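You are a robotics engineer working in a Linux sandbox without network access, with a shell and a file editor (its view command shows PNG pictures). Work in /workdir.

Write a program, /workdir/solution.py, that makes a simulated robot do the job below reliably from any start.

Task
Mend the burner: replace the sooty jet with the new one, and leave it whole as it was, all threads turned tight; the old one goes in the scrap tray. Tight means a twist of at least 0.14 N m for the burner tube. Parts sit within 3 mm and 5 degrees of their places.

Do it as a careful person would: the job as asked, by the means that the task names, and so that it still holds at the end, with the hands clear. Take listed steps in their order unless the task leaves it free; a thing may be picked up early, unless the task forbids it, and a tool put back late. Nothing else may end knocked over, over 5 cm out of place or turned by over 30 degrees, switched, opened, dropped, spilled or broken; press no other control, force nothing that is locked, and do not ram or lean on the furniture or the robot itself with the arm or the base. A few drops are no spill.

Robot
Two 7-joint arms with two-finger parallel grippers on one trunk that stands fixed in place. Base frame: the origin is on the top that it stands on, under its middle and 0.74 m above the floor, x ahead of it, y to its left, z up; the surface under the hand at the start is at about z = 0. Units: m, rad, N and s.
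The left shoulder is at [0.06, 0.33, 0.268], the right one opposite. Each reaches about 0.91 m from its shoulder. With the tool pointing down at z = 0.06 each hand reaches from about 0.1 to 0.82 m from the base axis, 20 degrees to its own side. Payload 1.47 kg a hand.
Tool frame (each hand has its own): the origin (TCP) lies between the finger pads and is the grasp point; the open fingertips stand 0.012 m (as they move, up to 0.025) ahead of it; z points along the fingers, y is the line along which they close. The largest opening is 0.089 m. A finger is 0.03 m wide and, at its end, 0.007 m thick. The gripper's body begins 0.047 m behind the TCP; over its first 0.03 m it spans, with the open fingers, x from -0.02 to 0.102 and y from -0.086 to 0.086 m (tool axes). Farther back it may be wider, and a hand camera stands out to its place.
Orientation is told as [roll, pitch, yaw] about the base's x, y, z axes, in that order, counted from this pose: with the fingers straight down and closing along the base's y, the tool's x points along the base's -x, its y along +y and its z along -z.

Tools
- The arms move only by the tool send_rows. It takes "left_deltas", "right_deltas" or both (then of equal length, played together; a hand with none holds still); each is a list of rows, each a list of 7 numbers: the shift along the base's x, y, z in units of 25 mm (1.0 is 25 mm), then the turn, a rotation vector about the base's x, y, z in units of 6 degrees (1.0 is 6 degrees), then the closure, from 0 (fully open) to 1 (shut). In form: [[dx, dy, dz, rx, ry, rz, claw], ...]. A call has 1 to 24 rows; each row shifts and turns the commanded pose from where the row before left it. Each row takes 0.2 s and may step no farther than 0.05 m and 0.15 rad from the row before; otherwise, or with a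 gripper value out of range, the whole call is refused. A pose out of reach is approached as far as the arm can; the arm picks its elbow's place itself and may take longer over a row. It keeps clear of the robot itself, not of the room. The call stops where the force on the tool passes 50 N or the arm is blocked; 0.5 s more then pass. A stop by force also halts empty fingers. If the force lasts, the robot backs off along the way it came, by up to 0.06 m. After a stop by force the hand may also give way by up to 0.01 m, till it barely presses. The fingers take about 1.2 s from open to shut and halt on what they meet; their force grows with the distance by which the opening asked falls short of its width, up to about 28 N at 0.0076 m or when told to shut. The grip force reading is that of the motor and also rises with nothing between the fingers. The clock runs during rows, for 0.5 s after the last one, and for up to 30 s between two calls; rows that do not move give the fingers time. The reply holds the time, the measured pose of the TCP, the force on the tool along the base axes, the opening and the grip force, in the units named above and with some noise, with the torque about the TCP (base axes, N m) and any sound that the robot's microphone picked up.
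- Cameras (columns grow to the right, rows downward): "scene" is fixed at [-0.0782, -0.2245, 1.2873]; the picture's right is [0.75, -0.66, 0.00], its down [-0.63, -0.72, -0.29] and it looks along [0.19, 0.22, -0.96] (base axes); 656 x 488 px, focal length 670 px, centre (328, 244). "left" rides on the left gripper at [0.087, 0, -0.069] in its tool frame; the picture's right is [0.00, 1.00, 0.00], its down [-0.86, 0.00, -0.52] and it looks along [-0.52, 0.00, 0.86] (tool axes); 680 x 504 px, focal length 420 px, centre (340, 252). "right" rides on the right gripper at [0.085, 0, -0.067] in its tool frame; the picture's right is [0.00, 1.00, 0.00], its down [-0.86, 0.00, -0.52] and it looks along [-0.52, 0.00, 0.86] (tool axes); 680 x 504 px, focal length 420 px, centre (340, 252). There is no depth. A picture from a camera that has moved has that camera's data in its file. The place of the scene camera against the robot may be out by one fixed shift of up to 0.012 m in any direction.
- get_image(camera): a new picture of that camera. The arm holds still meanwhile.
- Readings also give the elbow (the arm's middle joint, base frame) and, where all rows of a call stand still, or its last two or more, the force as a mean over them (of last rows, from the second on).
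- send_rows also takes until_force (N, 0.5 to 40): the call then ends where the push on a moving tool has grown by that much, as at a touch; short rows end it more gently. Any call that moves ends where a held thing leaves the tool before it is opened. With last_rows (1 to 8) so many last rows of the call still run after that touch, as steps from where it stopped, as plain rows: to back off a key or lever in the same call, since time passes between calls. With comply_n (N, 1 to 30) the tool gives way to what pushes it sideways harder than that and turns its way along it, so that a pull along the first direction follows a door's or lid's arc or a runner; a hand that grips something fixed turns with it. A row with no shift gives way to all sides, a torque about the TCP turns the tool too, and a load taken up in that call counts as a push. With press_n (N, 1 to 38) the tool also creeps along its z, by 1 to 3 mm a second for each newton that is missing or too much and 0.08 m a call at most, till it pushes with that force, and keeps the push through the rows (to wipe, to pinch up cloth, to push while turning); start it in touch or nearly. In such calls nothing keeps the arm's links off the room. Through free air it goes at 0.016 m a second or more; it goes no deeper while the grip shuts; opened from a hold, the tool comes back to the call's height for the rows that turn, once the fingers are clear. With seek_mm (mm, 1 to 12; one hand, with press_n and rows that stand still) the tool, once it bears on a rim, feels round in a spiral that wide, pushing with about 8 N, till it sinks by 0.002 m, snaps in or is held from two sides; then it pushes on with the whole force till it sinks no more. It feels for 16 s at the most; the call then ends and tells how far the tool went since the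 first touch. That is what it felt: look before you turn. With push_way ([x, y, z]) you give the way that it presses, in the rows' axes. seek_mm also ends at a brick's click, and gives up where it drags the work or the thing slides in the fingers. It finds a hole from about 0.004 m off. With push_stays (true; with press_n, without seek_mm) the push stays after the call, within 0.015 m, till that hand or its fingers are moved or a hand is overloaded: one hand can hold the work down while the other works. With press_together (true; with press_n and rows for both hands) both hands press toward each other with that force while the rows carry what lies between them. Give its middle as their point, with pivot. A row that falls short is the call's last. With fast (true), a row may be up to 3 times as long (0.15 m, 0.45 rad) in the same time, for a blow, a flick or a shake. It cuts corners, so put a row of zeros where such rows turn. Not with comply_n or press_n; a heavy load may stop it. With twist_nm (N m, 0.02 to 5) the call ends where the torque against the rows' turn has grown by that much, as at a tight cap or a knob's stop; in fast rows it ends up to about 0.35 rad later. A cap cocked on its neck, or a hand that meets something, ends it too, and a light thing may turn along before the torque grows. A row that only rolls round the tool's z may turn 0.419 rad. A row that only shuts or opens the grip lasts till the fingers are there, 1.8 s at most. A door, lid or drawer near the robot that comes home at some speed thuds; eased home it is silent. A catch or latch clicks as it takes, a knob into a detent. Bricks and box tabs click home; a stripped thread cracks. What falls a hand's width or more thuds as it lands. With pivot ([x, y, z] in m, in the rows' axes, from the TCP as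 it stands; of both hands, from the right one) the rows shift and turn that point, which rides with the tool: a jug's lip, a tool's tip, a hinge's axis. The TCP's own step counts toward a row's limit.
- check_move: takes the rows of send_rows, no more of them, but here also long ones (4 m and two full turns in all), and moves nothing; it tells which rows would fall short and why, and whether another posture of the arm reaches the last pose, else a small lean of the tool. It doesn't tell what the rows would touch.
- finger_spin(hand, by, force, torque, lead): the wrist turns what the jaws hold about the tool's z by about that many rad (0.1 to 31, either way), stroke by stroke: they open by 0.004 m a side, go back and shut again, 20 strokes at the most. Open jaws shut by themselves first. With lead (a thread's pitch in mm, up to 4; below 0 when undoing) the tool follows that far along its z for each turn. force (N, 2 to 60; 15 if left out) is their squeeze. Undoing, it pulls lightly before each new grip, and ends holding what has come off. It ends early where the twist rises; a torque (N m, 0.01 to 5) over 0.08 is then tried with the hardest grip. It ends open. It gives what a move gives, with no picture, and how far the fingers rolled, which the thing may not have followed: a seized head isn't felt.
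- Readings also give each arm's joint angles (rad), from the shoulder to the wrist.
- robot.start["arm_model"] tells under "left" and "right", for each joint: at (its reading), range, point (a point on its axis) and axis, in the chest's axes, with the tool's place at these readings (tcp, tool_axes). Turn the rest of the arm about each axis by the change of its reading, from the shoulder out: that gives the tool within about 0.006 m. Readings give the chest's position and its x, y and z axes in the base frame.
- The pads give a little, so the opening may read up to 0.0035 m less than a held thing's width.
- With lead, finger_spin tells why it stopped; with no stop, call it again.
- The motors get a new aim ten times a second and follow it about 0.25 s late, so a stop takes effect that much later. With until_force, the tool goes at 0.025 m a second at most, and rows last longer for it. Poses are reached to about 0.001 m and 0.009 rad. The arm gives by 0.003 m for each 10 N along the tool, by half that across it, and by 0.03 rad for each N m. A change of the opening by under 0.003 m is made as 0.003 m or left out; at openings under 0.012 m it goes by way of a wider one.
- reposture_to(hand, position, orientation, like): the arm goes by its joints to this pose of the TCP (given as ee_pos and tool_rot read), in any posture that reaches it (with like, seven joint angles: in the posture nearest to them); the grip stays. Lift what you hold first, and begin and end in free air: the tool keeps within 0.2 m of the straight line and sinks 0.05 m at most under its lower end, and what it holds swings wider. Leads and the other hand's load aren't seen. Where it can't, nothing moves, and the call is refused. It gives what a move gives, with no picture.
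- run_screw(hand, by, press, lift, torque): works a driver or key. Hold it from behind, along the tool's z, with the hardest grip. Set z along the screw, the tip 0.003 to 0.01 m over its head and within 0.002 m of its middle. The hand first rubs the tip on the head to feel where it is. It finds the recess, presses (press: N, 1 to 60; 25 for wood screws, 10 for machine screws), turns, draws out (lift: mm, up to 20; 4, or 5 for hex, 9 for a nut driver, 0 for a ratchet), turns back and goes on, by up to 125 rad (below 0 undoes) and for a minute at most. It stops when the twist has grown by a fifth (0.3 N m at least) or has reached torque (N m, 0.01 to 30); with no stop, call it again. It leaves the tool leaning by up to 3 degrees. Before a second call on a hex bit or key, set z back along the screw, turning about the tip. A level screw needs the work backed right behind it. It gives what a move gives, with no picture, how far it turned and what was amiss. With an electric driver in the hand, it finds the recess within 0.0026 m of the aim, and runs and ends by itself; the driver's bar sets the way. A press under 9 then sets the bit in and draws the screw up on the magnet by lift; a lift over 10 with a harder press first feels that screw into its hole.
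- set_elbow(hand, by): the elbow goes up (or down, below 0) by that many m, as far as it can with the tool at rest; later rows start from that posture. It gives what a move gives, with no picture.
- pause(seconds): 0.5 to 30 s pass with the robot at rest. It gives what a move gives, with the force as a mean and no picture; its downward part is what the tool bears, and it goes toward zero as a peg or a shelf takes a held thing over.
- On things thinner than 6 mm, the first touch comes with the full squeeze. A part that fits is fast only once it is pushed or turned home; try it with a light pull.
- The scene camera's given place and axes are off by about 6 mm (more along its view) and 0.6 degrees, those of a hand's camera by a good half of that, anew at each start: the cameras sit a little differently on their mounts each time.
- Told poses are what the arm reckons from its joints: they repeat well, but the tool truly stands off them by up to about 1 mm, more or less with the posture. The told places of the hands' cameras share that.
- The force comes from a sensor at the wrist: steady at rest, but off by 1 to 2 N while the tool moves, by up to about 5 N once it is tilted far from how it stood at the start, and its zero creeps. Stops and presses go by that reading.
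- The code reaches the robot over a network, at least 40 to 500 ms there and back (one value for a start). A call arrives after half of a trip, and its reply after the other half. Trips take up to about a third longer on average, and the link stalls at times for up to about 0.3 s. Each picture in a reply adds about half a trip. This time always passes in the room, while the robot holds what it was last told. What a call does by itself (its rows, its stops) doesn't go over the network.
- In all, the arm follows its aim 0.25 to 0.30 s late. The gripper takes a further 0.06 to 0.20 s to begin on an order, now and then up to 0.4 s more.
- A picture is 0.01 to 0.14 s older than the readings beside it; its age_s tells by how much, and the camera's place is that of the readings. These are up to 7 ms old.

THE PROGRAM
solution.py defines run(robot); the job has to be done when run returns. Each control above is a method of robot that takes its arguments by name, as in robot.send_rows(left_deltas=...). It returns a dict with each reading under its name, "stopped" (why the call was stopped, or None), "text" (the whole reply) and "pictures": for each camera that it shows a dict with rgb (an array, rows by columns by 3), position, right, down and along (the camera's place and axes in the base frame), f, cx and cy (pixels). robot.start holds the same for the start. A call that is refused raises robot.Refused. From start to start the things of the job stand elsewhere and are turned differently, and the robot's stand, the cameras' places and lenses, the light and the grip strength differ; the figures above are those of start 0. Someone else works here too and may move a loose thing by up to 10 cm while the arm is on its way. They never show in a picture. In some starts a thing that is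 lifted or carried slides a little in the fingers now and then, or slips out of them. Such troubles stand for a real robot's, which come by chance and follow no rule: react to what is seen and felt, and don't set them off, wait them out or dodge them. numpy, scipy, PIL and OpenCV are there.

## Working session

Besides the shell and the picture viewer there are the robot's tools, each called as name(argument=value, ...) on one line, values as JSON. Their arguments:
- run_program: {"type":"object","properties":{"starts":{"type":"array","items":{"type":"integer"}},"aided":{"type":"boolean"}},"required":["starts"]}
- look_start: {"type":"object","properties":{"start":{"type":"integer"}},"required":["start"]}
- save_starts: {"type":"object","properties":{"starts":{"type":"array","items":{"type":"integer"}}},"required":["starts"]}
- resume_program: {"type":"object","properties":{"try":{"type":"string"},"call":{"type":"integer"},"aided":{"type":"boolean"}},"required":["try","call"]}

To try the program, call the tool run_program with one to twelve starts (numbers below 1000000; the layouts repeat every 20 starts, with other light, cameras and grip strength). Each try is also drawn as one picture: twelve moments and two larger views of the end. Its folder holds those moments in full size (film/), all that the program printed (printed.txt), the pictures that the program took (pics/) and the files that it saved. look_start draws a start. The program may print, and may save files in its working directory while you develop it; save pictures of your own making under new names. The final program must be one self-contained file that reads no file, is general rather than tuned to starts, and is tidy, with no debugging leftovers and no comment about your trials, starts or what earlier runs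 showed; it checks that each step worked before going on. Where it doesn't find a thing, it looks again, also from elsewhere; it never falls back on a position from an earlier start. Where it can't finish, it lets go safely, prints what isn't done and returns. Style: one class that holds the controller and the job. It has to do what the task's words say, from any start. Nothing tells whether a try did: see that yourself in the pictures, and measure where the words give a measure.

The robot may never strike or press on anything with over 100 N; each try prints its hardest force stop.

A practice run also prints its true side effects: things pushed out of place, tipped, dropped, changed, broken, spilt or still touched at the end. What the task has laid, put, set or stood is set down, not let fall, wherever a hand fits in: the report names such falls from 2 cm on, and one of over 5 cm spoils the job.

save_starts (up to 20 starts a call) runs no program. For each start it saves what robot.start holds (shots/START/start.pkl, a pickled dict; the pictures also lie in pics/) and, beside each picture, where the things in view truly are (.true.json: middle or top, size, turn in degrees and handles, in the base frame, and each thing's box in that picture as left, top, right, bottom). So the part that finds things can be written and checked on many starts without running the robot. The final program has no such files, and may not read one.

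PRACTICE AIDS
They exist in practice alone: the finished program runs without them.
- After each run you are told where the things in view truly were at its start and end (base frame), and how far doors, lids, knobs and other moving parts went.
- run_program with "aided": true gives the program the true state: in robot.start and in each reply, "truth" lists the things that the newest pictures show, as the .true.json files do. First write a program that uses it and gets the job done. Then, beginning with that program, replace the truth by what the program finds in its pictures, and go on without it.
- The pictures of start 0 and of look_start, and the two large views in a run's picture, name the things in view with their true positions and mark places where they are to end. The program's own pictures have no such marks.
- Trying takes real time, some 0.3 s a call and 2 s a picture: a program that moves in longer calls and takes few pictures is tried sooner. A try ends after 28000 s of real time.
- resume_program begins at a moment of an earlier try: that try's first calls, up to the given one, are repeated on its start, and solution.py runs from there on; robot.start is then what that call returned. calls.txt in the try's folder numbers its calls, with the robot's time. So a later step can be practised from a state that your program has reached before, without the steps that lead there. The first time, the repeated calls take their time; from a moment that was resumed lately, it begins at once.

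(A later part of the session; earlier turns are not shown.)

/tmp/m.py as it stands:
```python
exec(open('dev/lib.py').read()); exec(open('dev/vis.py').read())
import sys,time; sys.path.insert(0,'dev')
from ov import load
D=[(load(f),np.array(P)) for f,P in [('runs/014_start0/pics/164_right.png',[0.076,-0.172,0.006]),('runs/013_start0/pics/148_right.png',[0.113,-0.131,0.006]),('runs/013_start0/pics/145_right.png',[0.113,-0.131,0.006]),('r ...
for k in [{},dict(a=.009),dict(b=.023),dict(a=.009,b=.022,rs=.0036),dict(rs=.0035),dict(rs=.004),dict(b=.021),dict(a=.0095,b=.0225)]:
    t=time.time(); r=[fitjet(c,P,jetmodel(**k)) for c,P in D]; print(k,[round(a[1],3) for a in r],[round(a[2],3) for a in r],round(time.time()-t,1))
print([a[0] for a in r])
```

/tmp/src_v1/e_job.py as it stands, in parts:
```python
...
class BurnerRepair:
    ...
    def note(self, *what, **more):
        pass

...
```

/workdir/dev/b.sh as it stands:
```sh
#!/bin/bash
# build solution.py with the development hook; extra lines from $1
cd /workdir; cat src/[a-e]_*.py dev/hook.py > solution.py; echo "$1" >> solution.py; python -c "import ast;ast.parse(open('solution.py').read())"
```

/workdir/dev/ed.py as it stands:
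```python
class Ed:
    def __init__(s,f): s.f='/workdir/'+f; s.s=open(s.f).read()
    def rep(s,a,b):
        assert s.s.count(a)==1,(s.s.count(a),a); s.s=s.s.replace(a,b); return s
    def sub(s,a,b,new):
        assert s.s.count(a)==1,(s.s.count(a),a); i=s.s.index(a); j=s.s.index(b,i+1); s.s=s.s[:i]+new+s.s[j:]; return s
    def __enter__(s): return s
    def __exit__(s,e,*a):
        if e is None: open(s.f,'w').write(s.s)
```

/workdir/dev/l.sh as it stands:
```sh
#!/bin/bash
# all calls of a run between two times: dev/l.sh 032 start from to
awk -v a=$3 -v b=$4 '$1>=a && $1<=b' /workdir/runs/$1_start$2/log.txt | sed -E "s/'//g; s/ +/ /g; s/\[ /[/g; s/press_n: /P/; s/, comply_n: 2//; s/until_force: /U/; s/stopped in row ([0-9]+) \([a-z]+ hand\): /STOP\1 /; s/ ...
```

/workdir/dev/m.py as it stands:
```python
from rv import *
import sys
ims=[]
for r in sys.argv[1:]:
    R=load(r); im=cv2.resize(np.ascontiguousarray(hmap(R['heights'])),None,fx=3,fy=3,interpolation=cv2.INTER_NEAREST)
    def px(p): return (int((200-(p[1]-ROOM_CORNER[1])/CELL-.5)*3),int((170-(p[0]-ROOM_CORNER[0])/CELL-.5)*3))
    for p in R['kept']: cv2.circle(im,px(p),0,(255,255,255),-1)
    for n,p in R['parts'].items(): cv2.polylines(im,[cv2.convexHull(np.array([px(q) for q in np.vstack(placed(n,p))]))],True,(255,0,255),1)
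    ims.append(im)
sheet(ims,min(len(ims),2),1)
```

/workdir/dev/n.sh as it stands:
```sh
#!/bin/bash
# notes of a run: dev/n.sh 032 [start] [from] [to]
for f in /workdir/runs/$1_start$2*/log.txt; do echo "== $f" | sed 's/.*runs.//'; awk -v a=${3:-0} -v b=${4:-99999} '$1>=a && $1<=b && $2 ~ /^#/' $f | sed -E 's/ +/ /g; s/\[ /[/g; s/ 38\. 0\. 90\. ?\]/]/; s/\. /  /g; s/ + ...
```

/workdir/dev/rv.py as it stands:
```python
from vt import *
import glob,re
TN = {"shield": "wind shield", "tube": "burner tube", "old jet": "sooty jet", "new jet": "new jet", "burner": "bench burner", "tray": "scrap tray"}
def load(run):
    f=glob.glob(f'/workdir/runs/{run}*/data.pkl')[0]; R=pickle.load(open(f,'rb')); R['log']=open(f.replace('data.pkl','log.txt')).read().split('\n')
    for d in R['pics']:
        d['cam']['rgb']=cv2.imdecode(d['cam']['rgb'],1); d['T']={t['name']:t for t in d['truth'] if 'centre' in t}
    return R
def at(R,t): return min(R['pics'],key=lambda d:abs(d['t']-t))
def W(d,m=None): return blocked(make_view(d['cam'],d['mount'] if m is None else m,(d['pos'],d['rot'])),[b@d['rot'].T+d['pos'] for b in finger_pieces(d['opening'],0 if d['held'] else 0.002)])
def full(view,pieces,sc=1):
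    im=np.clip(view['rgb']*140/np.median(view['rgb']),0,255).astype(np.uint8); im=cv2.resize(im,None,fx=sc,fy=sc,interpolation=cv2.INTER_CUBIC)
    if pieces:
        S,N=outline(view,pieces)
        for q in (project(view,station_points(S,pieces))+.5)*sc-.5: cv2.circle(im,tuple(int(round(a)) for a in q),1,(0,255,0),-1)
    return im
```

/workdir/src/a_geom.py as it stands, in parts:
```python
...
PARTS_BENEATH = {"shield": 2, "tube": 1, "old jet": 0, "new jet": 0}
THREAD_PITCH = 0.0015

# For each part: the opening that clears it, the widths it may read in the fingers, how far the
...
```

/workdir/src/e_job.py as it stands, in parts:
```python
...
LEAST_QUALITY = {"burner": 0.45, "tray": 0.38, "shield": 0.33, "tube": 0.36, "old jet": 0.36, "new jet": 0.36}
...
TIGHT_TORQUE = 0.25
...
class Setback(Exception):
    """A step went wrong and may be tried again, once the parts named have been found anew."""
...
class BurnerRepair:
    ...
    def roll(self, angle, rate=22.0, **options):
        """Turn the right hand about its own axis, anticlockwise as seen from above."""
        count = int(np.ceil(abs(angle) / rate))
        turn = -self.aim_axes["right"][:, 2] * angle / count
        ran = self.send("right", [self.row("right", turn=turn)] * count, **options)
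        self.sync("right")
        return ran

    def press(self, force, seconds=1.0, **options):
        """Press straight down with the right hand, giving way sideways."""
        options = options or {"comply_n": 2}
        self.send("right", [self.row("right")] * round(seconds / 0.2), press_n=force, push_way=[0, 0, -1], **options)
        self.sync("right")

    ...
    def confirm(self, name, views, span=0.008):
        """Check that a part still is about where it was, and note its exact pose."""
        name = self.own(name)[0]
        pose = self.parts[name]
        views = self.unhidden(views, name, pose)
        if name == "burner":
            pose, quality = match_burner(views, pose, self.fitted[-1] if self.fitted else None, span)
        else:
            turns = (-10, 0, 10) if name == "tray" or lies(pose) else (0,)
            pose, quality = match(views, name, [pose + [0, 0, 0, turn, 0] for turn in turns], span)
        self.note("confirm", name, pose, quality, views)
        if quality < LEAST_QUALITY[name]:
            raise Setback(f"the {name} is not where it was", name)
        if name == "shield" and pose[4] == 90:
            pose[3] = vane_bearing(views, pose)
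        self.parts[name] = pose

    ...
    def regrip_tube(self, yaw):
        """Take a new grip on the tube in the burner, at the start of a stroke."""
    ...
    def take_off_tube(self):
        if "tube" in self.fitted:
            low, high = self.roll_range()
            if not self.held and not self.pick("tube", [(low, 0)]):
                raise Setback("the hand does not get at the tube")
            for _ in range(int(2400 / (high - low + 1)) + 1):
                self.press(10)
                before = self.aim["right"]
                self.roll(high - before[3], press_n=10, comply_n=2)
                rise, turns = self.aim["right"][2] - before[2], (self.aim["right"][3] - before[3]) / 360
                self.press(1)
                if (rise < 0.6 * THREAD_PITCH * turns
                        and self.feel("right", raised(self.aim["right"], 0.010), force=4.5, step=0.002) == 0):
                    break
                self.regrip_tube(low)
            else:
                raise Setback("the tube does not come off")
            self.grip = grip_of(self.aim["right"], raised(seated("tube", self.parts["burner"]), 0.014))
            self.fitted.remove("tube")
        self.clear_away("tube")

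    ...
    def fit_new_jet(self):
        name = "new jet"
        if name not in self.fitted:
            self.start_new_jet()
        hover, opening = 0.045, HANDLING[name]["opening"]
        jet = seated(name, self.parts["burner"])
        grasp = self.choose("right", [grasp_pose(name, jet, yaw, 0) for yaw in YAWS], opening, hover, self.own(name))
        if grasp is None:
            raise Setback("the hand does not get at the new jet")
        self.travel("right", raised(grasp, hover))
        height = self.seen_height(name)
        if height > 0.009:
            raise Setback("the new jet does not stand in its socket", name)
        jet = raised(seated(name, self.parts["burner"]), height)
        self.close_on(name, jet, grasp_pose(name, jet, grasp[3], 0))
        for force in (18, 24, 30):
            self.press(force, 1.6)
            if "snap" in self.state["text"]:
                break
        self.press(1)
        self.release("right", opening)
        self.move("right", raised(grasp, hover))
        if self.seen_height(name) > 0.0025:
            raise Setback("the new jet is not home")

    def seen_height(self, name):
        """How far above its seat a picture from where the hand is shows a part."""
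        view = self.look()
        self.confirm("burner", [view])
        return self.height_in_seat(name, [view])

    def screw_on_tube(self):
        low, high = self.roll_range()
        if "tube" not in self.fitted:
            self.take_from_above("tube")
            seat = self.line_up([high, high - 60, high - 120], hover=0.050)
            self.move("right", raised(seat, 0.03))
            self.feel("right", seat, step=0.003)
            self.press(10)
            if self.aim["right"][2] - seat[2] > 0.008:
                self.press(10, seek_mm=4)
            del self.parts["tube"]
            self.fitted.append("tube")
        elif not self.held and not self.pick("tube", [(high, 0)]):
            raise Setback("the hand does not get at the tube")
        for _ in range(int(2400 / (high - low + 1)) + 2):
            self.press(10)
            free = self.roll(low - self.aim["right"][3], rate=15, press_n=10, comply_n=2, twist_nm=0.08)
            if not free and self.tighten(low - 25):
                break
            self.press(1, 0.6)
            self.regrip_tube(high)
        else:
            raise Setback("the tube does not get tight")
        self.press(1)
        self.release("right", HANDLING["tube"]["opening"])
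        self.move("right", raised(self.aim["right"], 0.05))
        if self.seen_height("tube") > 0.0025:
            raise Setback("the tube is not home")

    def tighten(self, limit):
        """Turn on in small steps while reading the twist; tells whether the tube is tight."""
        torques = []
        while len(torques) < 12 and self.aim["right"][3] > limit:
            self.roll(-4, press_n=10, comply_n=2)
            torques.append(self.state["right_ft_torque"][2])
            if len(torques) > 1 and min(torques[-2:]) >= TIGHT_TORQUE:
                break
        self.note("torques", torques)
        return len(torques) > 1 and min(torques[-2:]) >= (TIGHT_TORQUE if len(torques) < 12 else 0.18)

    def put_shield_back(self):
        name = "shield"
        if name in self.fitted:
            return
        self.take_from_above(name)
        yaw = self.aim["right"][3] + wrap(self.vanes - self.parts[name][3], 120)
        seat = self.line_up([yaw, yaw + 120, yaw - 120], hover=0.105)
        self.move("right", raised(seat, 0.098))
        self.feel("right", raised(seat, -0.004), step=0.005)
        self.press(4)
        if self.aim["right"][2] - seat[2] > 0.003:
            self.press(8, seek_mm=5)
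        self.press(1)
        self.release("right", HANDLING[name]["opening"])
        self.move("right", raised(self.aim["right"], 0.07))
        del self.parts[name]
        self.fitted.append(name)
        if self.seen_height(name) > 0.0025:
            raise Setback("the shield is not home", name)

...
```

View /workdir/dev/a.png

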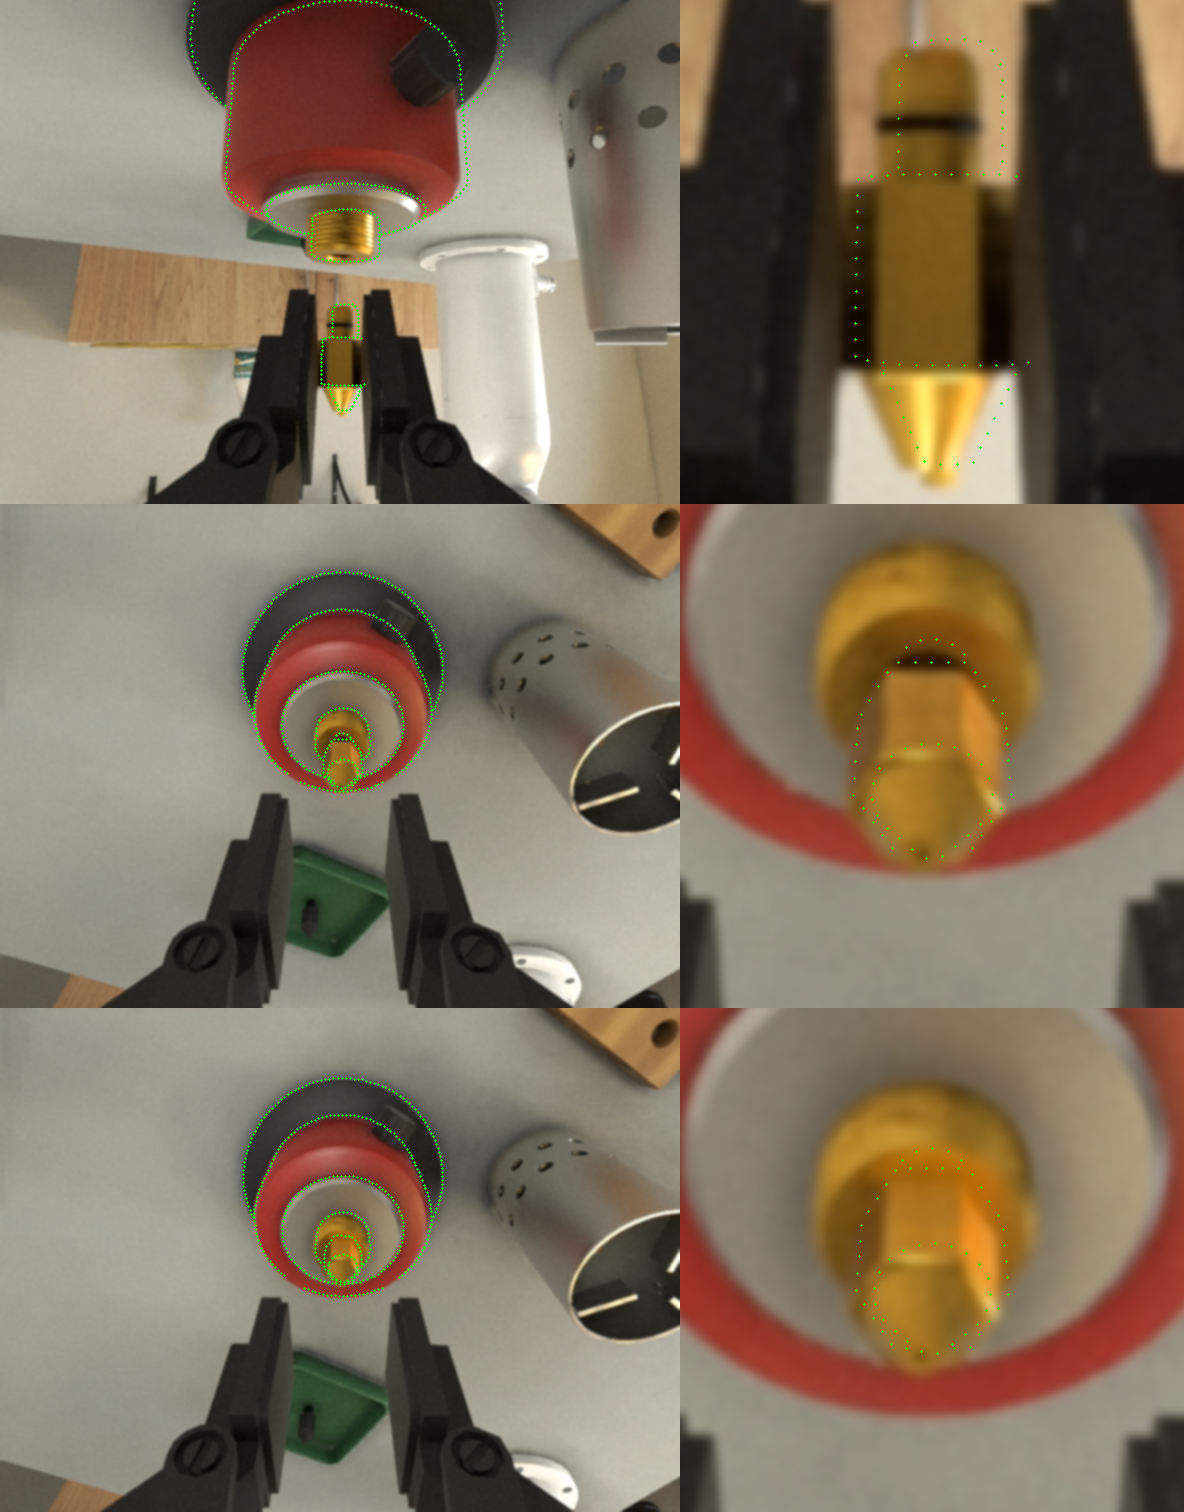

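```bash
cd /workdir/dev; cat > x.py <<'EOF'
from ed import Ed
with Ed('src/e_job.py') as e:
    e.rep('''        if quality < LEAST_QUALITY[name]:
            raise Setback(f"the {name} is not where it was", name)''','''        if quality < LEAST_QUALITY[name] * (0.7 if self.aim["right"][4] < -30 else 1):
            raise Setback(f"the {name} is not where it was", name)''')
    e.rep('if height > 0.009:','if height > 0.011:')
    e.rep('''        if self.seen_height(name) > 0.0025:
            raise Setback("the new jet is not home")''','''        if self.seen_height(name) > 0.0045:
            raise Setback("the new jet is not home")''')
    e.sub('''        for _ in range(int(2400 / (high - low + 1)) + 2):
            self.press(10)
            free''','''        else:
            raise Setback("the tube does not get tight")''','''        turned_on = 0.0
        self.press(10)
        while turned_on < 2 * THREAD_TURN:
            before, easy = self.aim["right"][3], THREAD_TURN - 110 - turned_on
            if before - low < 5:
                self.press(1, 0.6)
                self.regrip_tube(high)
                self.press(10)
                continue
            angle, rate = (easy, 18) if easy > 20 else (110, 5)
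            free = self.roll(-min(angle, before - low), rate, press_n=10, comply_n=2, twist_nm=0.08)
            if not free and self.tighten(low - 25):
                break
            turned_on += max(before - self.aim["right"][3], 20)
''')
    e.sub('''        torques = []
''','''    def put_shield_back''','''        torques = [0.0]
        while len(torques) < 14 and self.aim["right"][3] > limit:
            self.roll(-3, press_n=10, comply_n=2)
            torques.append(self.state["right_ft_torque"][2])
            if torques[-1] >= TIGHT_TORQUE and torques[-2] >= 0.15:
                self.note("torques", torques)
                return True
        self.note("torques", torques)
        return len(torques) == 14 and min(torques[-4:]) >= 0.18

''')
with Ed('src/a_geom.py') as e:
    e.rep('THREAD_PITCH = 0.0015\n','THREAD_PITCH, THREAD_TURN = 0.0015, 1080\n')
with Ed('src/e_job.py') as e:
    e.rep('for _ in range(int(2400 / (high - low + 1)) + 1):','for _ in range(int(2 * THREAD_TURN / (high - low + 1)) + 2):')
EOF
python x.py; cd ..; dev/b.sh ""
```

```text
(no output)
```

run_program(starts=[104,118,102], aided=true)

```text
start 104: the program ran to its end; ended at 610 s after 339 calls; force stops 0; side effects: none; picture: runs/037_start104/film.png
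truly, at the start (base frame, m): wind shield middle [0.285, 0.045, 0.109], turned -90.0 degrees; new jet middle [0.079, -0.051, 0.006], turned -153.0 degrees; burner tube middle [0.285, 0.045, 0.104], turned -90.0 degrees; scrap tray top [0.215, 0.205, 0.004], turned -90.0 degrees; burner leaflet middle [0.53, 0.017, 0.133], turned -85.0 degrees; bench burner middle [0.285, 0.045, 0.038], turned -90.0 degrees; small gas can middle [0.265, -0.235, 0.07], turned -90.0 degrees; scrap tray middle [0.215, 0.205, 0.009], turned -90.0 degrees
truly, at the end (base frame, m): wind shield middle [0.2, -0.014, 0.051], turned -90.0 degrees; new jet middle [0.079, -0.051, 0.006], turned -153.0 degrees; burner tube middle [0.363, 0.18, 0.04], turned 149.0 degrees; sooty jet middle [0.196, 0.211, 0.01], turned -117.0 degrees; scrap tray top [0.215, 0.205, 0.004], turned -90.0 degrees; small gas can middle [0.265, -0.235, 0.07], turned -90.0 degrees; thumbtack middle [0.195, -0.355, 0.016], turned -90.0 degrees; thumbtack middle [0.195, -0.395, 0.016], turned -90.0 degrees; thumbtack middle [0.195, -0.315, 0.016], turned -90.0 degrees; refill leaflet middle [0.564, -0.445, 0.133], turned -90.0 degrees; middling adapter nozzle middle [0.195, -0.44, 0.02], turned -90.0 degrees; thick adapter nozzle middle [0.195, -0.48, 0.02], turned -90.0 degrees; empty lighter middle [0.337, -0.635, 0.007], turned 3.0 degrees; empty lighter middle [0.261, -0.635, 0.007], turned -5.0 degrees; empty lighter middle [0.199, -0.635, 0.007], turned 6.0 degrees
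Setback: neither hand gets at the new jet.
Setback: neither hand gets at the new jet.
Setback: neither hand gets at the new jet.
Setback: neither hand gets at the new jet.
Setback: neither hand gets at the new jet.
Setback: neither hand gets at the new jet.
Setback: neither hand gets at the new jet.
Setback: neither hand gets at the new jet.
Setback: neither hand gets at the new jet.
Setback: neither hand gets at the new jet.
Setback: neither hand gets at the new jet.
Setback: neither hand gets at the new jet.
Not done: fit the new jet; screw the burner tube on tight; put the wind shield back.
t 610.4

start 118: the program ran to its end; ended at 873 s after 430 calls; force stops 0; side effects: none; picture: runs/037_start118/film.png
truly, at the start (base frame, m): wind shield middle [0.285, 0.045, 0.109], turned -90.0 degrees; new jet middle [0.369, 0.012, 0.006], turned -11.0 degrees; burner tube middle [0.285, 0.045, 0.104], turned -90.0 degrees; scrap tray top [0.215, 0.205, 0.004], turned -90.0 degrees; burner leaflet middle [0.504, 0.003, 0.133], turned -91.0 degrees; small gas can middle [0.265, -0.235, 0.07], turned -90.0 degrees; bench burner middle [0.285, 0.045, 0.038], turned -90.0 degrees; scrap tray middle [0.215, 0.205, 0.009], turned -90.0 degrees; refill leaflet middle [0.564, -0.445, 0.133], turned -90.0 degrees
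truly, at the end (base frame, m): wind shield middle [0.186, 0.0, 0.051], turned -65.0 degrees; new jet middle [0.369, 0.012, 0.006], turned -11.0 degrees; burner tube middle [0.361, 0.194, 0.04], turned 44.0 degrees; sooty jet middle [0.195, 0.214, 0.01], turned -133.0 degrees; scrap tray top [0.215, 0.205, 0.004], turned -90.0 degrees; small gas can middle [0.265, -0.235, 0.07], turned -90.0 degrees; thumbtack middle [0.195, -0.355, 0.016], turned -90.0 degrees; thumbtack middle [0.195, -0.395, 0.016], turned -90.0 degrees; thumbtack middle [0.195, -0.315, 0.016], turned -90.0 degrees; refill leaflet middle [0.564, -0.445, 0.133], turned -90.0 degrees; middling adapter nozzle middle [0.195, -0.44, 0.02], turned -90.0 degrees; thick adapter nozzle middle [0.195, -0.48, 0.02], turned -90.0 degrees; empty lighter middle [0.337, -0.635, 0.007], turned 3.0 degrees; empty lighter middle [0.261, -0.635, 0.007], turned -5.0 degrees; empty lighter middle [0.199, -0.635, 0.007], turned 6.0 degrees
Setback: the left hand did not get where it was sent.
Setback: the left hand did not get where it was sent.
Setback: neither hand gets at the new jet.
Setback: neither hand gets at the new jet.
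Setback: neither hand gets at the new jet.
Setback: neither hand gets at the new jet.
Setback: neither hand gets at the new jet.
Setback: neither hand gets at the new jet.
Setback: neither hand gets at the new jet.
Setback: neither hand gets at the new jet.
Setback: neither hand gets at the new jet.
Setback: neither hand gets at the new jet.
Setback: neither hand gets at the new jet.
Setback: neither hand gets at the new jet.
Not done: fit the new jet; screw the burner tube on tight; put the wind shield back.
t 872.8

start 102: the program ran to its end; ended at 237 s after 160 calls; force stops 0; side effects: none; picture: runs/037_start102/film.png
truly, at the start (base frame, m): wind shield middle [0.235, 0.095, 0.109], turned -90.0 degrees; new jet middle [0.245, 0.173, 0.006], turned 110.0 degrees; burner tube middle [0.235, 0.095, 0.104], turned -90.0 degrees; scrap tray top [0.165, 0.255, 0.004], turned -90.0 degrees; burner leaflet middle [0.487, 0.201, 0.133], turned -95.0 degrees; bench burner middle [0.235, 0.095, 0.038], turned -90.0 degrees; small gas can middle [0.215, -0.185, 0.07], turned -90.0 degrees; scrap tray middle [0.165, 0.255, 0.009], turned -90.0 degrees
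truly, at the end (base frame, m): wind shield middle [0.17, 0.031, 0.051], turned -140.0 degrees; new jet middle [0.245, 0.173, 0.006], turned 110.0 degrees; burner tube middle [0.394, -0.06, 0.04], turned 149.0 degrees; sooty jet middle [0.26, -0.06, 0.015], turned 44.0 degrees; scrap tray top [0.165, 0.255, 0.004], turned -90.0 degrees; small gas can middle [0.215, -0.185, 0.07], turned -90.0 degrees; bench burner middle [0.235, 0.091, 0.038], turned -91.0 degrees; thumbtack middle [0.145, -0.305, 0.016], turned -90.0 degrees; burner leaflet middle [0.487, 0.201, 0.133], turned -95.0 degrees; thumbtack middle [0.145, -0.345, 0.016], turned -90.0 degrees
Setback: the hand does not get at the tray.
Setback: the hand does not get at the tray.
Setback: the hand does not get at the tray.
Setback: the hand does not get at the tray.
Setback: the hand does not get at the tray.
Setback: the hand does not get at the tray.
Setback: the hand does not get at the tray.
Setback: the hand does not get at the tray.
Setback: the hand does not get at the tray.
Setback: the hand does not get at the tray.
Setback: the hand does not get at the tray.
Setback: the hand does not get at the tray.
Not done: put the sooty jet in the scrap tray; fit the new jet; screw the burner tube on tight; put the wind shield back.
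t 236.9
```

```bash
cd /workdir; cd dev; python m.py 037_start104 037_start118 037_start102; cd ..; for s in 104 118 102; do echo == $s; grep -h "check:" runs/037_start$s/log.txt | cut -d: -f2- | sed -E 's/[0-9.]+/N/g' | sort | uniq -c | sort -rn | head -5 | cut -c1-200; done; W=140 dev/n.sh 037 118 0 330
```

```text
== 104
== 118
== 102
     12  right hand would fall short: row N, N, N (row N: the arm would meet the other arm; short by N m and N rad; no clear posture reaches the last p
     11  right hand would fall short: row N, N, N (row N: the arm would meet the other arm; short by N m and N rad; no clear posture reaches the last pose
      1  right hand would fall short: row N, N, N, N (row N: the arm would meet the other arm; short by N m and N rad; no clear posture reaches the las
037_start118/log.txt
 0.0 ## survey call 0
 28.3 # peaks burner [280 50.] 0.36; [435 -145.] 0.25; [435 0.] 0.19; [280 -330.] 0.18;
 28.3 # survey burner [285.5 45.4] q=0.75 err [0.5 0.4 0 ] y-90 t0
 40.1 # calibrated burner [285.4 45.3] q=0.73 err [0.4 0.3 0 ] y-90 t0
 40.1 # peaks tray [215 210.] 0.58; [265 195.] 0.34;
 40.1 # likely tray [215 205 9 -0 90.] 0.58;
 40.1 # peaks new jet [370 15.] 0.63; [265 -385.] 0.23; [285 50.] 0.15;
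 40.1 ## look_at_new_jet call 23
 49.6 # brass new jet [370.3 13.1 6 243 0 ] q=0.91 err [1.3 1.1 0 ] y-11 t90
 49.6 # find new jet [370.3 13.1 6 243 0 ] q=0.64 err [1.3 1.1 0 ] y-11 t90
 49.6 ## take_off_shield call 26
 56.8 # confirm burner [285.4 45.3] q=0.81 err [0.4 0.3 0 ] y-90 t0
 76.8 # confirm shield [185.4 0.3 51 0 90 ] q=0.54 err [-0.6 0.3 0 ] y-65 t0
 76.8 ## take_off_tube call 41
 80.4 # confirm burner [285.4 45.5] q=0.82 err [0.4 0.5 0 ] y-90 t0
 99.7 # confirm burner [285 43.9] q=0.83 err [-0 -0.1 0 ] y-91 t0
 115.8 # confirm burner [284.6 43.9] q=0.83 err [-0.4 -0.1 0 ] y-91 t0
 133.2 # confirm burner [284.7 42.9] q=0.83 err [-0.3 -0.1 0 ] y-92 t0
 149.1 # confirm burner [284.8 43.] q=0.83 err [-0.2 -0 0 ] y-92 t0
 167.0 # confirm burner [284.6 42.8] q=0.83 err [-0.4 -0.2 0 ] y-92 t0
 185.4 # confirm burner [277.7 39.5] q=0.76 err [-0.3 -0.5 0 ] y27 t0
 203.3 # confirm burner [276.5 35.3] q=0.84 err [0.5 0.3 0 ] y-105 t0
 227.9 # confirm tube [361.5 193.7 40 0 90 ] q=0.79 err [0.5 -0.3 0 ] y44 t0
 227.9 ## scrap_old_jet call 120
 246.4 #! the left hand did not get where it was sent
 268.0 #! the left hand did not get where it was sent
 294.0 # confirm burner [276 34.8] q=0.82 err [-0 -0.2 0 ] y-105 t0
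 303.2 # confirm burner [276.2 34.6] q=0.75 err [0.2 0.6 0 ] y-105 t0
 324.2 # confirm tray [214.1 205.3 9 -0.4 90 ] q=0.49 err [-0.9 0.3 0 ] y-90 t0
```

View /workdir/dev/a.png

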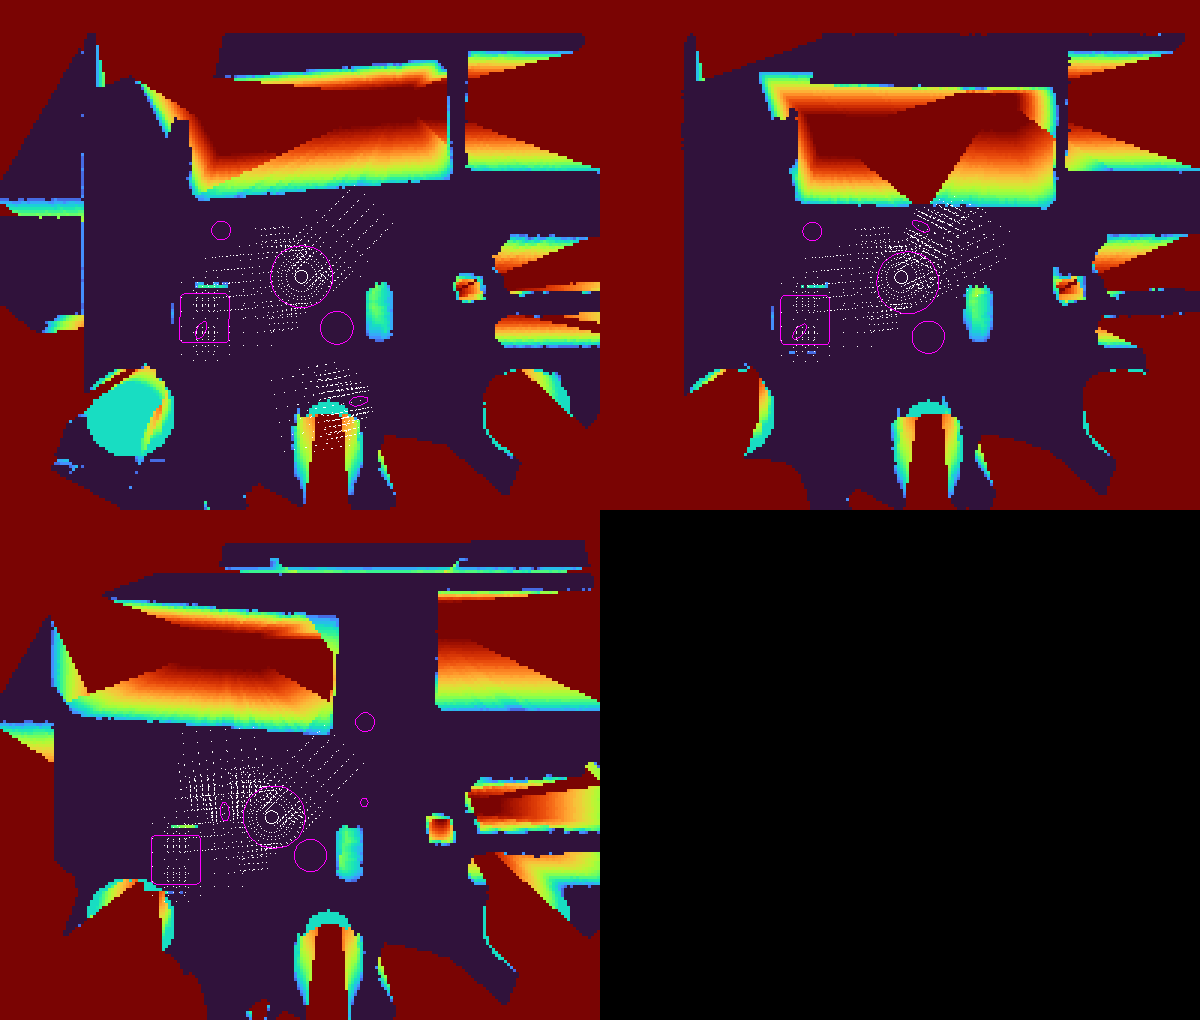

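```bash
cd /workdir; W=175 dev/l.sh 037 118 76 296 | grep -v " pic "
```

```text
 76.8 r n2 p=[185. 0.1 145.8] r=[0. 0.1 144.9] F=[0.5, 0.1, 0.0] Tz=0.01 op=80.0 q7=100 
 76.8 # confirm shield [185.4 0.3 51. 0. 90. ] q=0.54 err [-0.6 0.3 0. ] y-65 t0
 76.8 ## take_off_tube call 41
 80.4 r n8 p=[286. 45.2 190.8] r=[0.3 -0.1 107. ] F=[0.0, -0.1, 0.0] Tz=0.01 op=46.0 q7=131 
 80.4 # confirm burner [285.4 45.5 38. 0. 90. ] q=0.82 err [0.4 0.5 0. ] y-90 t0
 82.1 r n1 p=[286.2 45.8 176.8] r=[0.2 -0.1 107.1] F=[0.0, -0.1, 0.2] Tz=0.01 op=46.0 q7=131 
 83.3 r n1 p=[284.8 45.2 176.8] r=[-0.4 0.3 107.1] F=[0.0, -0.3, 0.1] Tz=0.01 op=46.0 q7=132 
 85.6 r n7 {U3.0} p=[284.9 45.5 142.4] r=[-0.4 0.3 107.1] F=[0.3, 0.0, 0.2] Tz=0.01 op=46.0 q7=133 
 87.3 r n1 p=[284.9 45.4 142.3] r=[-0.4 0.3 107.1] F=[-0.5, -0.6, 0.7] Tz=0.0 op=28.8 q7=133 
 89.3 r n5 {P10} p=[284.9 45.4 142.3] r=[-0.4 0.2 107.1] F=[-0.5, -0.5, 7.9] Tz=0.0 op=28.8 q7=133 
 92.8 r n12 {P10} p=[285. 45.3 143.3] r=[0.2 0.2 10.7] F=[-0.6, -0.9, 11.5] Tz=-0.03 op=28.8 q7=-132 
 94.8 r n5 {P1} p=[285.2 43.8 143.3] r=[0.2 0.2 11.1] F=[-0.1, -0.4, 3.6] Tz=-0.02 op=28.8 q7=-132 
 96.4 r n1 p=[283.7 43.9 141. ] r=[0.1 0.3 11. ] F=[0.2, -0.2, -0.2] Tz=0.01 op=45.6 q7=-132 
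 99.7 r n12 p=[283.9 43.2 141.5] r=[0.1 0. 106.7] F=[-0.1, 0.2, -0.1] Tz=0.01 op=45.6 q7=132 
 99.7 # confirm burner [285. 43.9 38. 0. 90. ] q=0.83 err [-0. -0.1 0. ] y-91 t0
 101.7 r n1 p=[284.6 44.1 142.5] r=[0.1 0. 107.5] F=[-0.1, -0.2, 0.1] Tz=0.02 op=45.6 q7=131 
 103.4 r n1 p=[284.7 44. 142.4] r=[0.1 0. 107.4] F=[-0.1, 0.0, 0.0] Tz=-0.01 op=28.4 q7=132 
 105.4 r n5 {P10} p=[284.7 44. 142.4] r=[0.1 -0.1 107.5] F=[-0.1, 0.0, 7.9] Tz=0.0 op=28.4 q7=131 
 109.0 r n12 {P10} p=[285. 43.9 143.5] r=[0.2 0.1 10.8] F=[-0.2, -1.5, 10.5] Tz=-0.03 op=28.4 q7=-132 
 110.9 r n5 {P1} p=[284.9 43.8 143.6] r=[0.2 0.1 10.9] F=[1.1, 2.1, 2.8] Tz=0.0 op=28.4 q7=-132 
 112.4 r n1 p=[284.5 42.5 141.5] r=[0.2 0.1 10.9] F=[-0.2, -0.2, 0.1] Tz=0.01 op=46.4 q7=-132 
 115.8 r n12 p=[284.5 42.6 141.3] r=[0.2 -0.4 106.6] F=[0.0, -0.3, -0.2] Tz=0.01 op=46.4 q7=132 
 115.8 # confirm burner [284.6 43.9 38. 0. 90. ] q=0.83 err [-0.4 -0.1 0. ] y-91 t0
 117.7 r n1 p=[284.5 44.1 143.5] r=[-0.4 0. 107.4] F=[0.1, -0.2, -0.1] Tz=0.01 op=46.4 q7=132 
 118.8 r n1 p=[284.8 44.4 142.5] r=[0.1 0.1 106.9] F=[0.0, -0.4, 0.0] Tz=0.01 op=46.4 q7=132 
 120.6 r n1 p=[284.5 44.4 142.5] r=[0.1 0.1 106.9] F=[-0.6, -0.5, 0.5] Tz=0.03 op=28.4 q7=132 
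 122.5 r n5 {P10} p=[284.6 44.4 142.5] r=[0.1 0. 106.9] F=[-0.5, -0.4, 8.1] Tz=0.01 op=28.4 q7=132 
 126.2 r n13 {P10} p=[285.1 44. 143.5] r=[0.3 -0.1 10.8] F=[0.9, 0.9, 9.5] Tz=0.01 op=28.4 q7=-132 
 128.1 r n5 {P1} p=[284.8 42.8 143.5] r=[0.2 0. 11.3] F=[2.3, 0.7, 2.2] Tz=0.02 op=28.4 q7=-133 
 129.6 r n1 p=[283.9 42.3 142.5] r=[0.2 0. 11.3] F=[-0.2, -0.2, 0.3] Tz=0.01 op=46.4 q7=-133 
 133.2 r n13 p=[283.6 42. 142.6] r=[-0.3 0.1 106.7] F=[-0.5, -0.7, 0.0] Tz=0.02 op=46.4 q7=133 
 133.2 # confirm burner [284.7 42.9 38. 0. 90. ] q=0.83 err [-0.3 -0.1 0. ] y-92 t0
 134.9 r n1 p=[284.9 43.1 143. ] r=[0.3 -0.3 106.9] F=[-0.3, -0.2, 0.0] Tz=0.0 op=46.4 q7=131 
 136.7 r n1 p=[284.6 42.9 142.9] r=[0.3 -0.3 107. ] F=[-1.2, -0.5, 0.0] Tz=0.01 op=28.8 q7=131 
 138.6 r n5 {P10} p=[284.5 42.8 142.9] r=[0.2 -0.4 106.9] F=[-0.8, 0.2, 8.1] Tz=0.02 op=28.8 q7=131 
 142.3 r n13 {P10} p=[284.5 42.7 143.9] r=[0.3 0.1 11. ] F=[-0.9, -1.0, 10.5] Tz=-0.03 op=28.8 q7=-133 
 144.2 r n5 {P1} p=[284.5 42.7 143.9] r=[0.2 0. 11. ] F=[1.7, 1.2, 2.6] Tz=0.0 op=28.8 q7=-132 
 145.7 r n1 p=[283.3 42.1 142.1] r=[0.1 0.5 11. ] F=[-0.3, -0.4, 0.0] Tz=0.01 op=46.4 q7=-133 
 149.1 r n12 p=[283. 41.9 142.4] r=[0.3 -0.5 107.2] F=[-0.1, -0.2, -0.2] Tz=0.02 op=46.4 q7=131 
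 149.1 # confirm burner [284.8 43. 38. 0. 90. ] q=0.83 err [-0.2 -0. 0. ] y-92 t0
 150.8 r n1 p=[284.8 42.8 142.6] r=[0.2 0. 107. ] F=[0.1, -0.2, -0.1] Tz=0.02 op=46.4 q7=132 
 152.6 r n1 p=[284.7 42.6 142.5] r=[0.2 0. 106.9] F=[0.1, -0.2, 0.1] Tz=-0.01 op=28.4 q7=132 
 154.5 r n5 {P10} p=[284.7 42.6 142.4] r=[0.2 0. 107. ] F=[-0.4, -0.4, 8.6] Tz=0.01 op=28.4 q7=132 
 158.0 r n12 {P10} p=[284. 42.8 142.4] r=[0.2 -0.1 11.2] F=[0.1, 0.3, 8.2] Tz=-0.01 op=28.4 q7=-132 
 160.0 r n5 {P1} p=[284. 42. 142.5] r=[0.4 -0.4 11.2] F=[0.5, 0.5, 4.0] Tz=0.01 op=28.4 q7=-133 
 161.9 r n6 {U4.5} p=[284. 42. 145.] r=[0.1 -0.3 11.2] F=[0.5, 0.8, -1.5] Tz=0.01 op=28.4 q7=-132 STOP5 the force on the tool changed by as much as was asked; the commanded po
 163.5 r n1 p=[284. 41.9 146.5] r=[0.1 -0.3 11.2] F=[-0.1, -0.2, 0.0] Tz=0.01 op=46.4 q7=-133 
 167.0 r n13 p=[283.7 41.6 146. ] r=[-0.6 -0.1 106.6] F=[0.0, -0.2, 0.0] Tz=0.01 op=46.4 q7=132 
 167.0 # confirm burner [284.6 42.8 38. 0. 90. ] q=0.83 err [-0.4 -0.2 0. ] y-92 t0
 168.8 r n1 p=[284.7 42.5 142.5] r=[-0.1 0.1 107.4] F=[0.0, -0.1, 0.0] Tz=0.01 op=46.4 q7=132 
 170.5 r n1 p=[284.6 42.5 142.5] r=[-0.1 0.1 107.4] F=[0.4, -0.1, 0.4] Tz=0.04 op=28.4 q7=132 
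 172.4 r n5 {P10} p=[284.7 42.5 142.5] r=[-0.1 0.1 107.4] F=[-0.4, -0.5, 8.6] Tz=0.01 op=28.4 q7=132 
 176.0 r n12 {P10} p=[284.6 42.7 133.3] r=[0.2 0.1 10.4] F=[-0.6, -1.0, 10.2] Tz=-0.44 op=28.4 q7=-131 
 177.9 r n5 {P1} p=[284.2 42.4 133.3] r=[0.2 0.3 10.4] F=[1.8, 1.5, 2.0] Tz=0.03 op=28.4 q7=-131 
 180.3 r n6 {U4.5} p=[283.5 40.5 140.6] r=[0.3 0.3 10.3] F=[-0.6, -1.9, -0.3] Tz=0.03 op=28.4 q7=-132 STOP6 the force on the tool changed by as much as was asked; the commande
 182.1 r n1 p=[283.7 42.2 140.5] r=[-0.2 0.1 10.3] F=[0.0, -0.5, -0.1] Tz=0.02 op=46.4 q7=-131 
 185.4 r n12 p=[283.9 42.1 141.2] r=[0.2 0.2 106.8] F=[-0.2, -0.5, -0.6] Tz=0.02 op=46.4 q7=132 
 185.4 # confirm burner [277.7 39.5 38. 0. 90. ] q=0.76 err [-0.3 -0.5 0. ] y27 t0
 187.1 r n1 p=[277.6 39.8 142. ] r=[0.2 0.2 107.1] F=[-0.2, -0.1, 0.0] Tz=0.01 op=46.4 q7=132 
 189.1 r n1 p=[277.5 39.4 142. ] r=[0.2 0.2 107. ] F=[-0.2, -0.4, 0.2] Tz=0.01 op=28.4 q7=132 
 191.0 r n5 {P10} p=[277.5 39.4 142. ] r=[0.2 0.2 107. ] F=[0.3, 0.6, 6.4] Tz=0.02 op=28.4 q7=132 
 194.6 r n12 {P10} p=[277.7 38.4 139.6] r=[0.2 0.3 10.4] F=[-1.2, -1.5, 8.9] Tz=-0.4 op=28.4 q7=-132 
 196.5 r n5 {P1} p=[277.4 38.2 139.7] r=[0.3 0.3 10.6] F=[1.8, 1.7, 0.8] Tz=0.02 op=28.4 q7=-132 
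 198.3 r n6 {U4.5} p=[276.4 36.5 140.2] r=[-0.4 0.5 10.6] F=[0.4, -1.1, -0.1] Tz=0.01 op=28.4 q7=-132 STOP5 the force on the tool changed by as much as was asked; the commande
 199.8 r n1 p=[276.6 38.1 139.9] r=[-0.5 0.5 10.6] F=[-0.2, -0.3, 0.0] Tz=0.01 op=46.4 q7=-132 
 203.3 r n12 p=[277. 37.6 139.5] r=[0.7 0.3 106.8] F=[-0.1, -0.2, -0.2] Tz=0.02 op=46.4 q7=132 
 203.3 # confirm burner [276.5 35.3 38. 0. 90. ] q=0.84 err [0.5 0.3 0. ] y-105 t0
 205.1 r n1 p=[275.9 35.3 142.9] r=[0.2 0.2 107. ] F=[0.0, -0.2, -0.2] Tz=0.01 op=46.4 q7=131 
 206.8 r n1 p=[275.9 35.4 143. ] r=[0.3 0.2 107. ] F=[-0.4, 0.0, 0.1] Tz=0.01 op=28.8 q7=131 
 208.8 r n5 {P10} p=[276.1 35.6 142.9] r=[0. 0. 107.] F=[-0.3, 0.0, 8.3] Tz=0.01 op=28.8 q7=131 
 212.3 r n12 {P10} p=[275.5 35.6 142.9] r=[-0.1 0. 11.1] F=[-2.0, -3.0, 12.2] Tz=0.03 op=28.8 q7=-133 
 214.3 r n5 {P1} p=[275.4 34.8 142.9] r=[0.2 -0.2 11.1] F=[1.1, 2.5, 1.2] Tz=0.01 op=28.8 q7=-133 
 216.4 r n6 {U4.5} p=[274.9 33.5 152.2] r=[-0.3 0.1 11.2] F=[0.0, -0.2, -1.4] Tz=0.01 op=28.8 q7=-133 
 220.3 r n10 p=[363.3 178.9 99.9] r=[-0.3 0. 11.2] F=[-0.3, 0.0, -0.8] Tz=0.01 op=29.2 q7=-122 
 221.4 r n1 p=[363.9 179.1 99.5] r=[0.3 -0.3 11.2] F=[-0.5, -0.3, -1.2] Tz=0.01 op=29.2 q7=-122 
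 223.7 r n11 {U2.5} p=[364.4 179.3 85.6] r=[0.3 -0.2 11.1] F=[-0.3, -0.3, -0.1] Tz=0.01 op=29.2 q7=-121 STOP7 the force on the tool changed by as much as was asked; the comman
 225.3 r n1 p=[364.4 179.3 85.2] r=[0.2 -0.2 11.2] F=[-0.3, -0.3, -0.8] Tz=0.02 op=46.0 q7=-121 
 226.8 r n2 p=[363.7 179.5 134.2] r=[0.2 -0.1 11.1] F=[-0.1, -0.2, -0.1] Tz=0.01 op=46.0 q7=-122 
 227.9 r n1 p=[365.2 179.5 132.3] r=[-0.4 -0.3 11.2] F=[-0.1, -0.3, 0.0] Tz=0.02 op=46.0 q7=-122 
 227.9 # confirm tube [361.5 193.7 40. 0. 90. ] q=0.79 err [0.5 -0.3 0. ] y44 t0
 227.9 ## scrap_old_jet call 120
 235.2 r n24 p=[319.5 99.6 293.4] r=[-0.1 -6.5 -128.1] F=[-0.1, -0.1, -0.2] Tz=0.02 op=28.0 q7=8 
 239.9 r n19 p=[281.2 31.9 184.2] r=[-0.2 -12. 114.7] F=[0.4, -0.2, 0.0] Tz=0.02 op=28.0 q7=109 
 241.0 r n1 p=[277.7 31.2 183.9] r=[-0.3 -12. 115.2] F=[0.1, 0.0, -0.2] Tz=0.02 op=28.0 q7=108 
 245.3 l n15 p=[256.8 149.4 181.3] r=[-0.1 -42. -80. ] F=[-0.6, 0.1, -0.8] Tz=0.07 op=88.8 q7=80 
 246.4 l n3 p=[256.9 149.5 181.6] r=[0.1 -41.9 -80. ] F=[-0.6, 0.1, -0.9] Tz=0.07 op=88.8 q7=80 left hand out of reach, approached as far as the arm can: row 1 (row 1: the arm
 246.4 #! the left hand did not get where it was sent
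 247.5 l n1 p=[256.9 149.5 181.6] r=[0. -41.9 -80. ] F=[-0.6, 0.1, -0.9] Tz=0.06 op=88.8 q7=80 
 248.7 l n1 p=[256.9 149.5 181.6] r=[0. -41.9 -80. ] F=[-0.5, 0.1, -0.9] Tz=0.06 op=88.8 q7=80 
 252.6 l n15 p=[250.2 580.1 329.8] r=[0.3 -0.2 -127.1] F=[0.2, -0.2, -0.4] Tz=0.01 op=88.8 q7=20 
 257.6 r n20 p=[245.8 -64.1 277.4] r=[-0.3 0.1 -124.8] F=[-0.2, -0.8, -0.4] Tz=0.02 op=28.0 q7=0 
 262.9 r n20 p=[278.7 30.7 184.5] r=[0.5 -12.1 114.8] F=[0.2, -0.3, 0.1] Tz=0.01 op=28.0 q7=108 
 266.9 l n15 p=[256.7 148.7 181.7] r=[-0.1 -42.2 -80.3] F=[-0.5, 0.1, -1.0] Tz=0.07 op=88.8 q7=80 
 268.0 l n3 p=[256.8 148.7 181.9] r=[0.1 -42.1 -80.3] F=[-0.6, 0.1, -1.0] Tz=0.08 op=88.8 q7=80 left hand out of reach, approached as far as the arm can: row 1 (row 1: the arm
 268.0 #! the left hand did not get where it was sent
 269.1 l n1 p=[256.8 148.6 181.9] r=[0.1 -42.1 -80.3] F=[-0.5, 0.0, -1.0] Tz=0.06 op=88.8 q7=80 
 270.2 l n1 p=[256.8 148.6 181.9] r=[0.1 -42.1 -80.3] F=[-0.5, 0.0, -1.0] Tz=0.07 op=88.8 q7=80 
 274.4 l n15 p=[250.3 580.1 329.7] r=[-0.1 0. -126.8] F=[0.0, 0.0, -0.2] Tz=0.0 op=88.8 q7=21 
 279.3 r n20 p=[245.7 -64.3 277.6] r=[0.1 -0.2 -125.3] F=[0.0, -0.4, -0.4] Tz=0.02 op=28.0 q7=1 
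 284.6 r n20 p=[278.1 30.9 185.2] r=[0. -11.9 115. ] F=[0.2, 0.1, -0.1] Tz=0.02 op=28.0 q7=108 
 285.8 r n1 p=[278.4 30.7 183.6] r=[0. -11.9 115.1] F=[-0.1, 0.0, -0.2] Tz=0.01 op=28.0 q7=108 
 291.3 l n15 p=[256.5 148.8 181.3] r=[-0.3 -42.1 -79.8] F=[-0.7, 0.0, -1.1] Tz=0.09 op=88.8 q7=149 
 292.9 l n3 p=[268. 89.6 113.7] r=[-0.3 -41.7 -79.8] F=[-0.7, -0.1, -1.1] Tz=0.07 op=88.8 q7=175 
 294.0 l n1 p=[266.9 89.2 114.5] r=[0. -42.3 -80. ] F=[-0.6, -0.1, -1.1] Tz=0.08 op=88.8 q7=175 
 294.0 # confirm burner [276. 34.8 38. 0. 90. ] q=0.82 err [-0. -0.2 0. ] y-105 t0
 295.9 l n1 p=[268.8 71.5 96.8] r=[0. -42.3 -80. ] F=[-0.8, -0.2, -1.1] Tz=0.1 op=88.8 q7=172 
```

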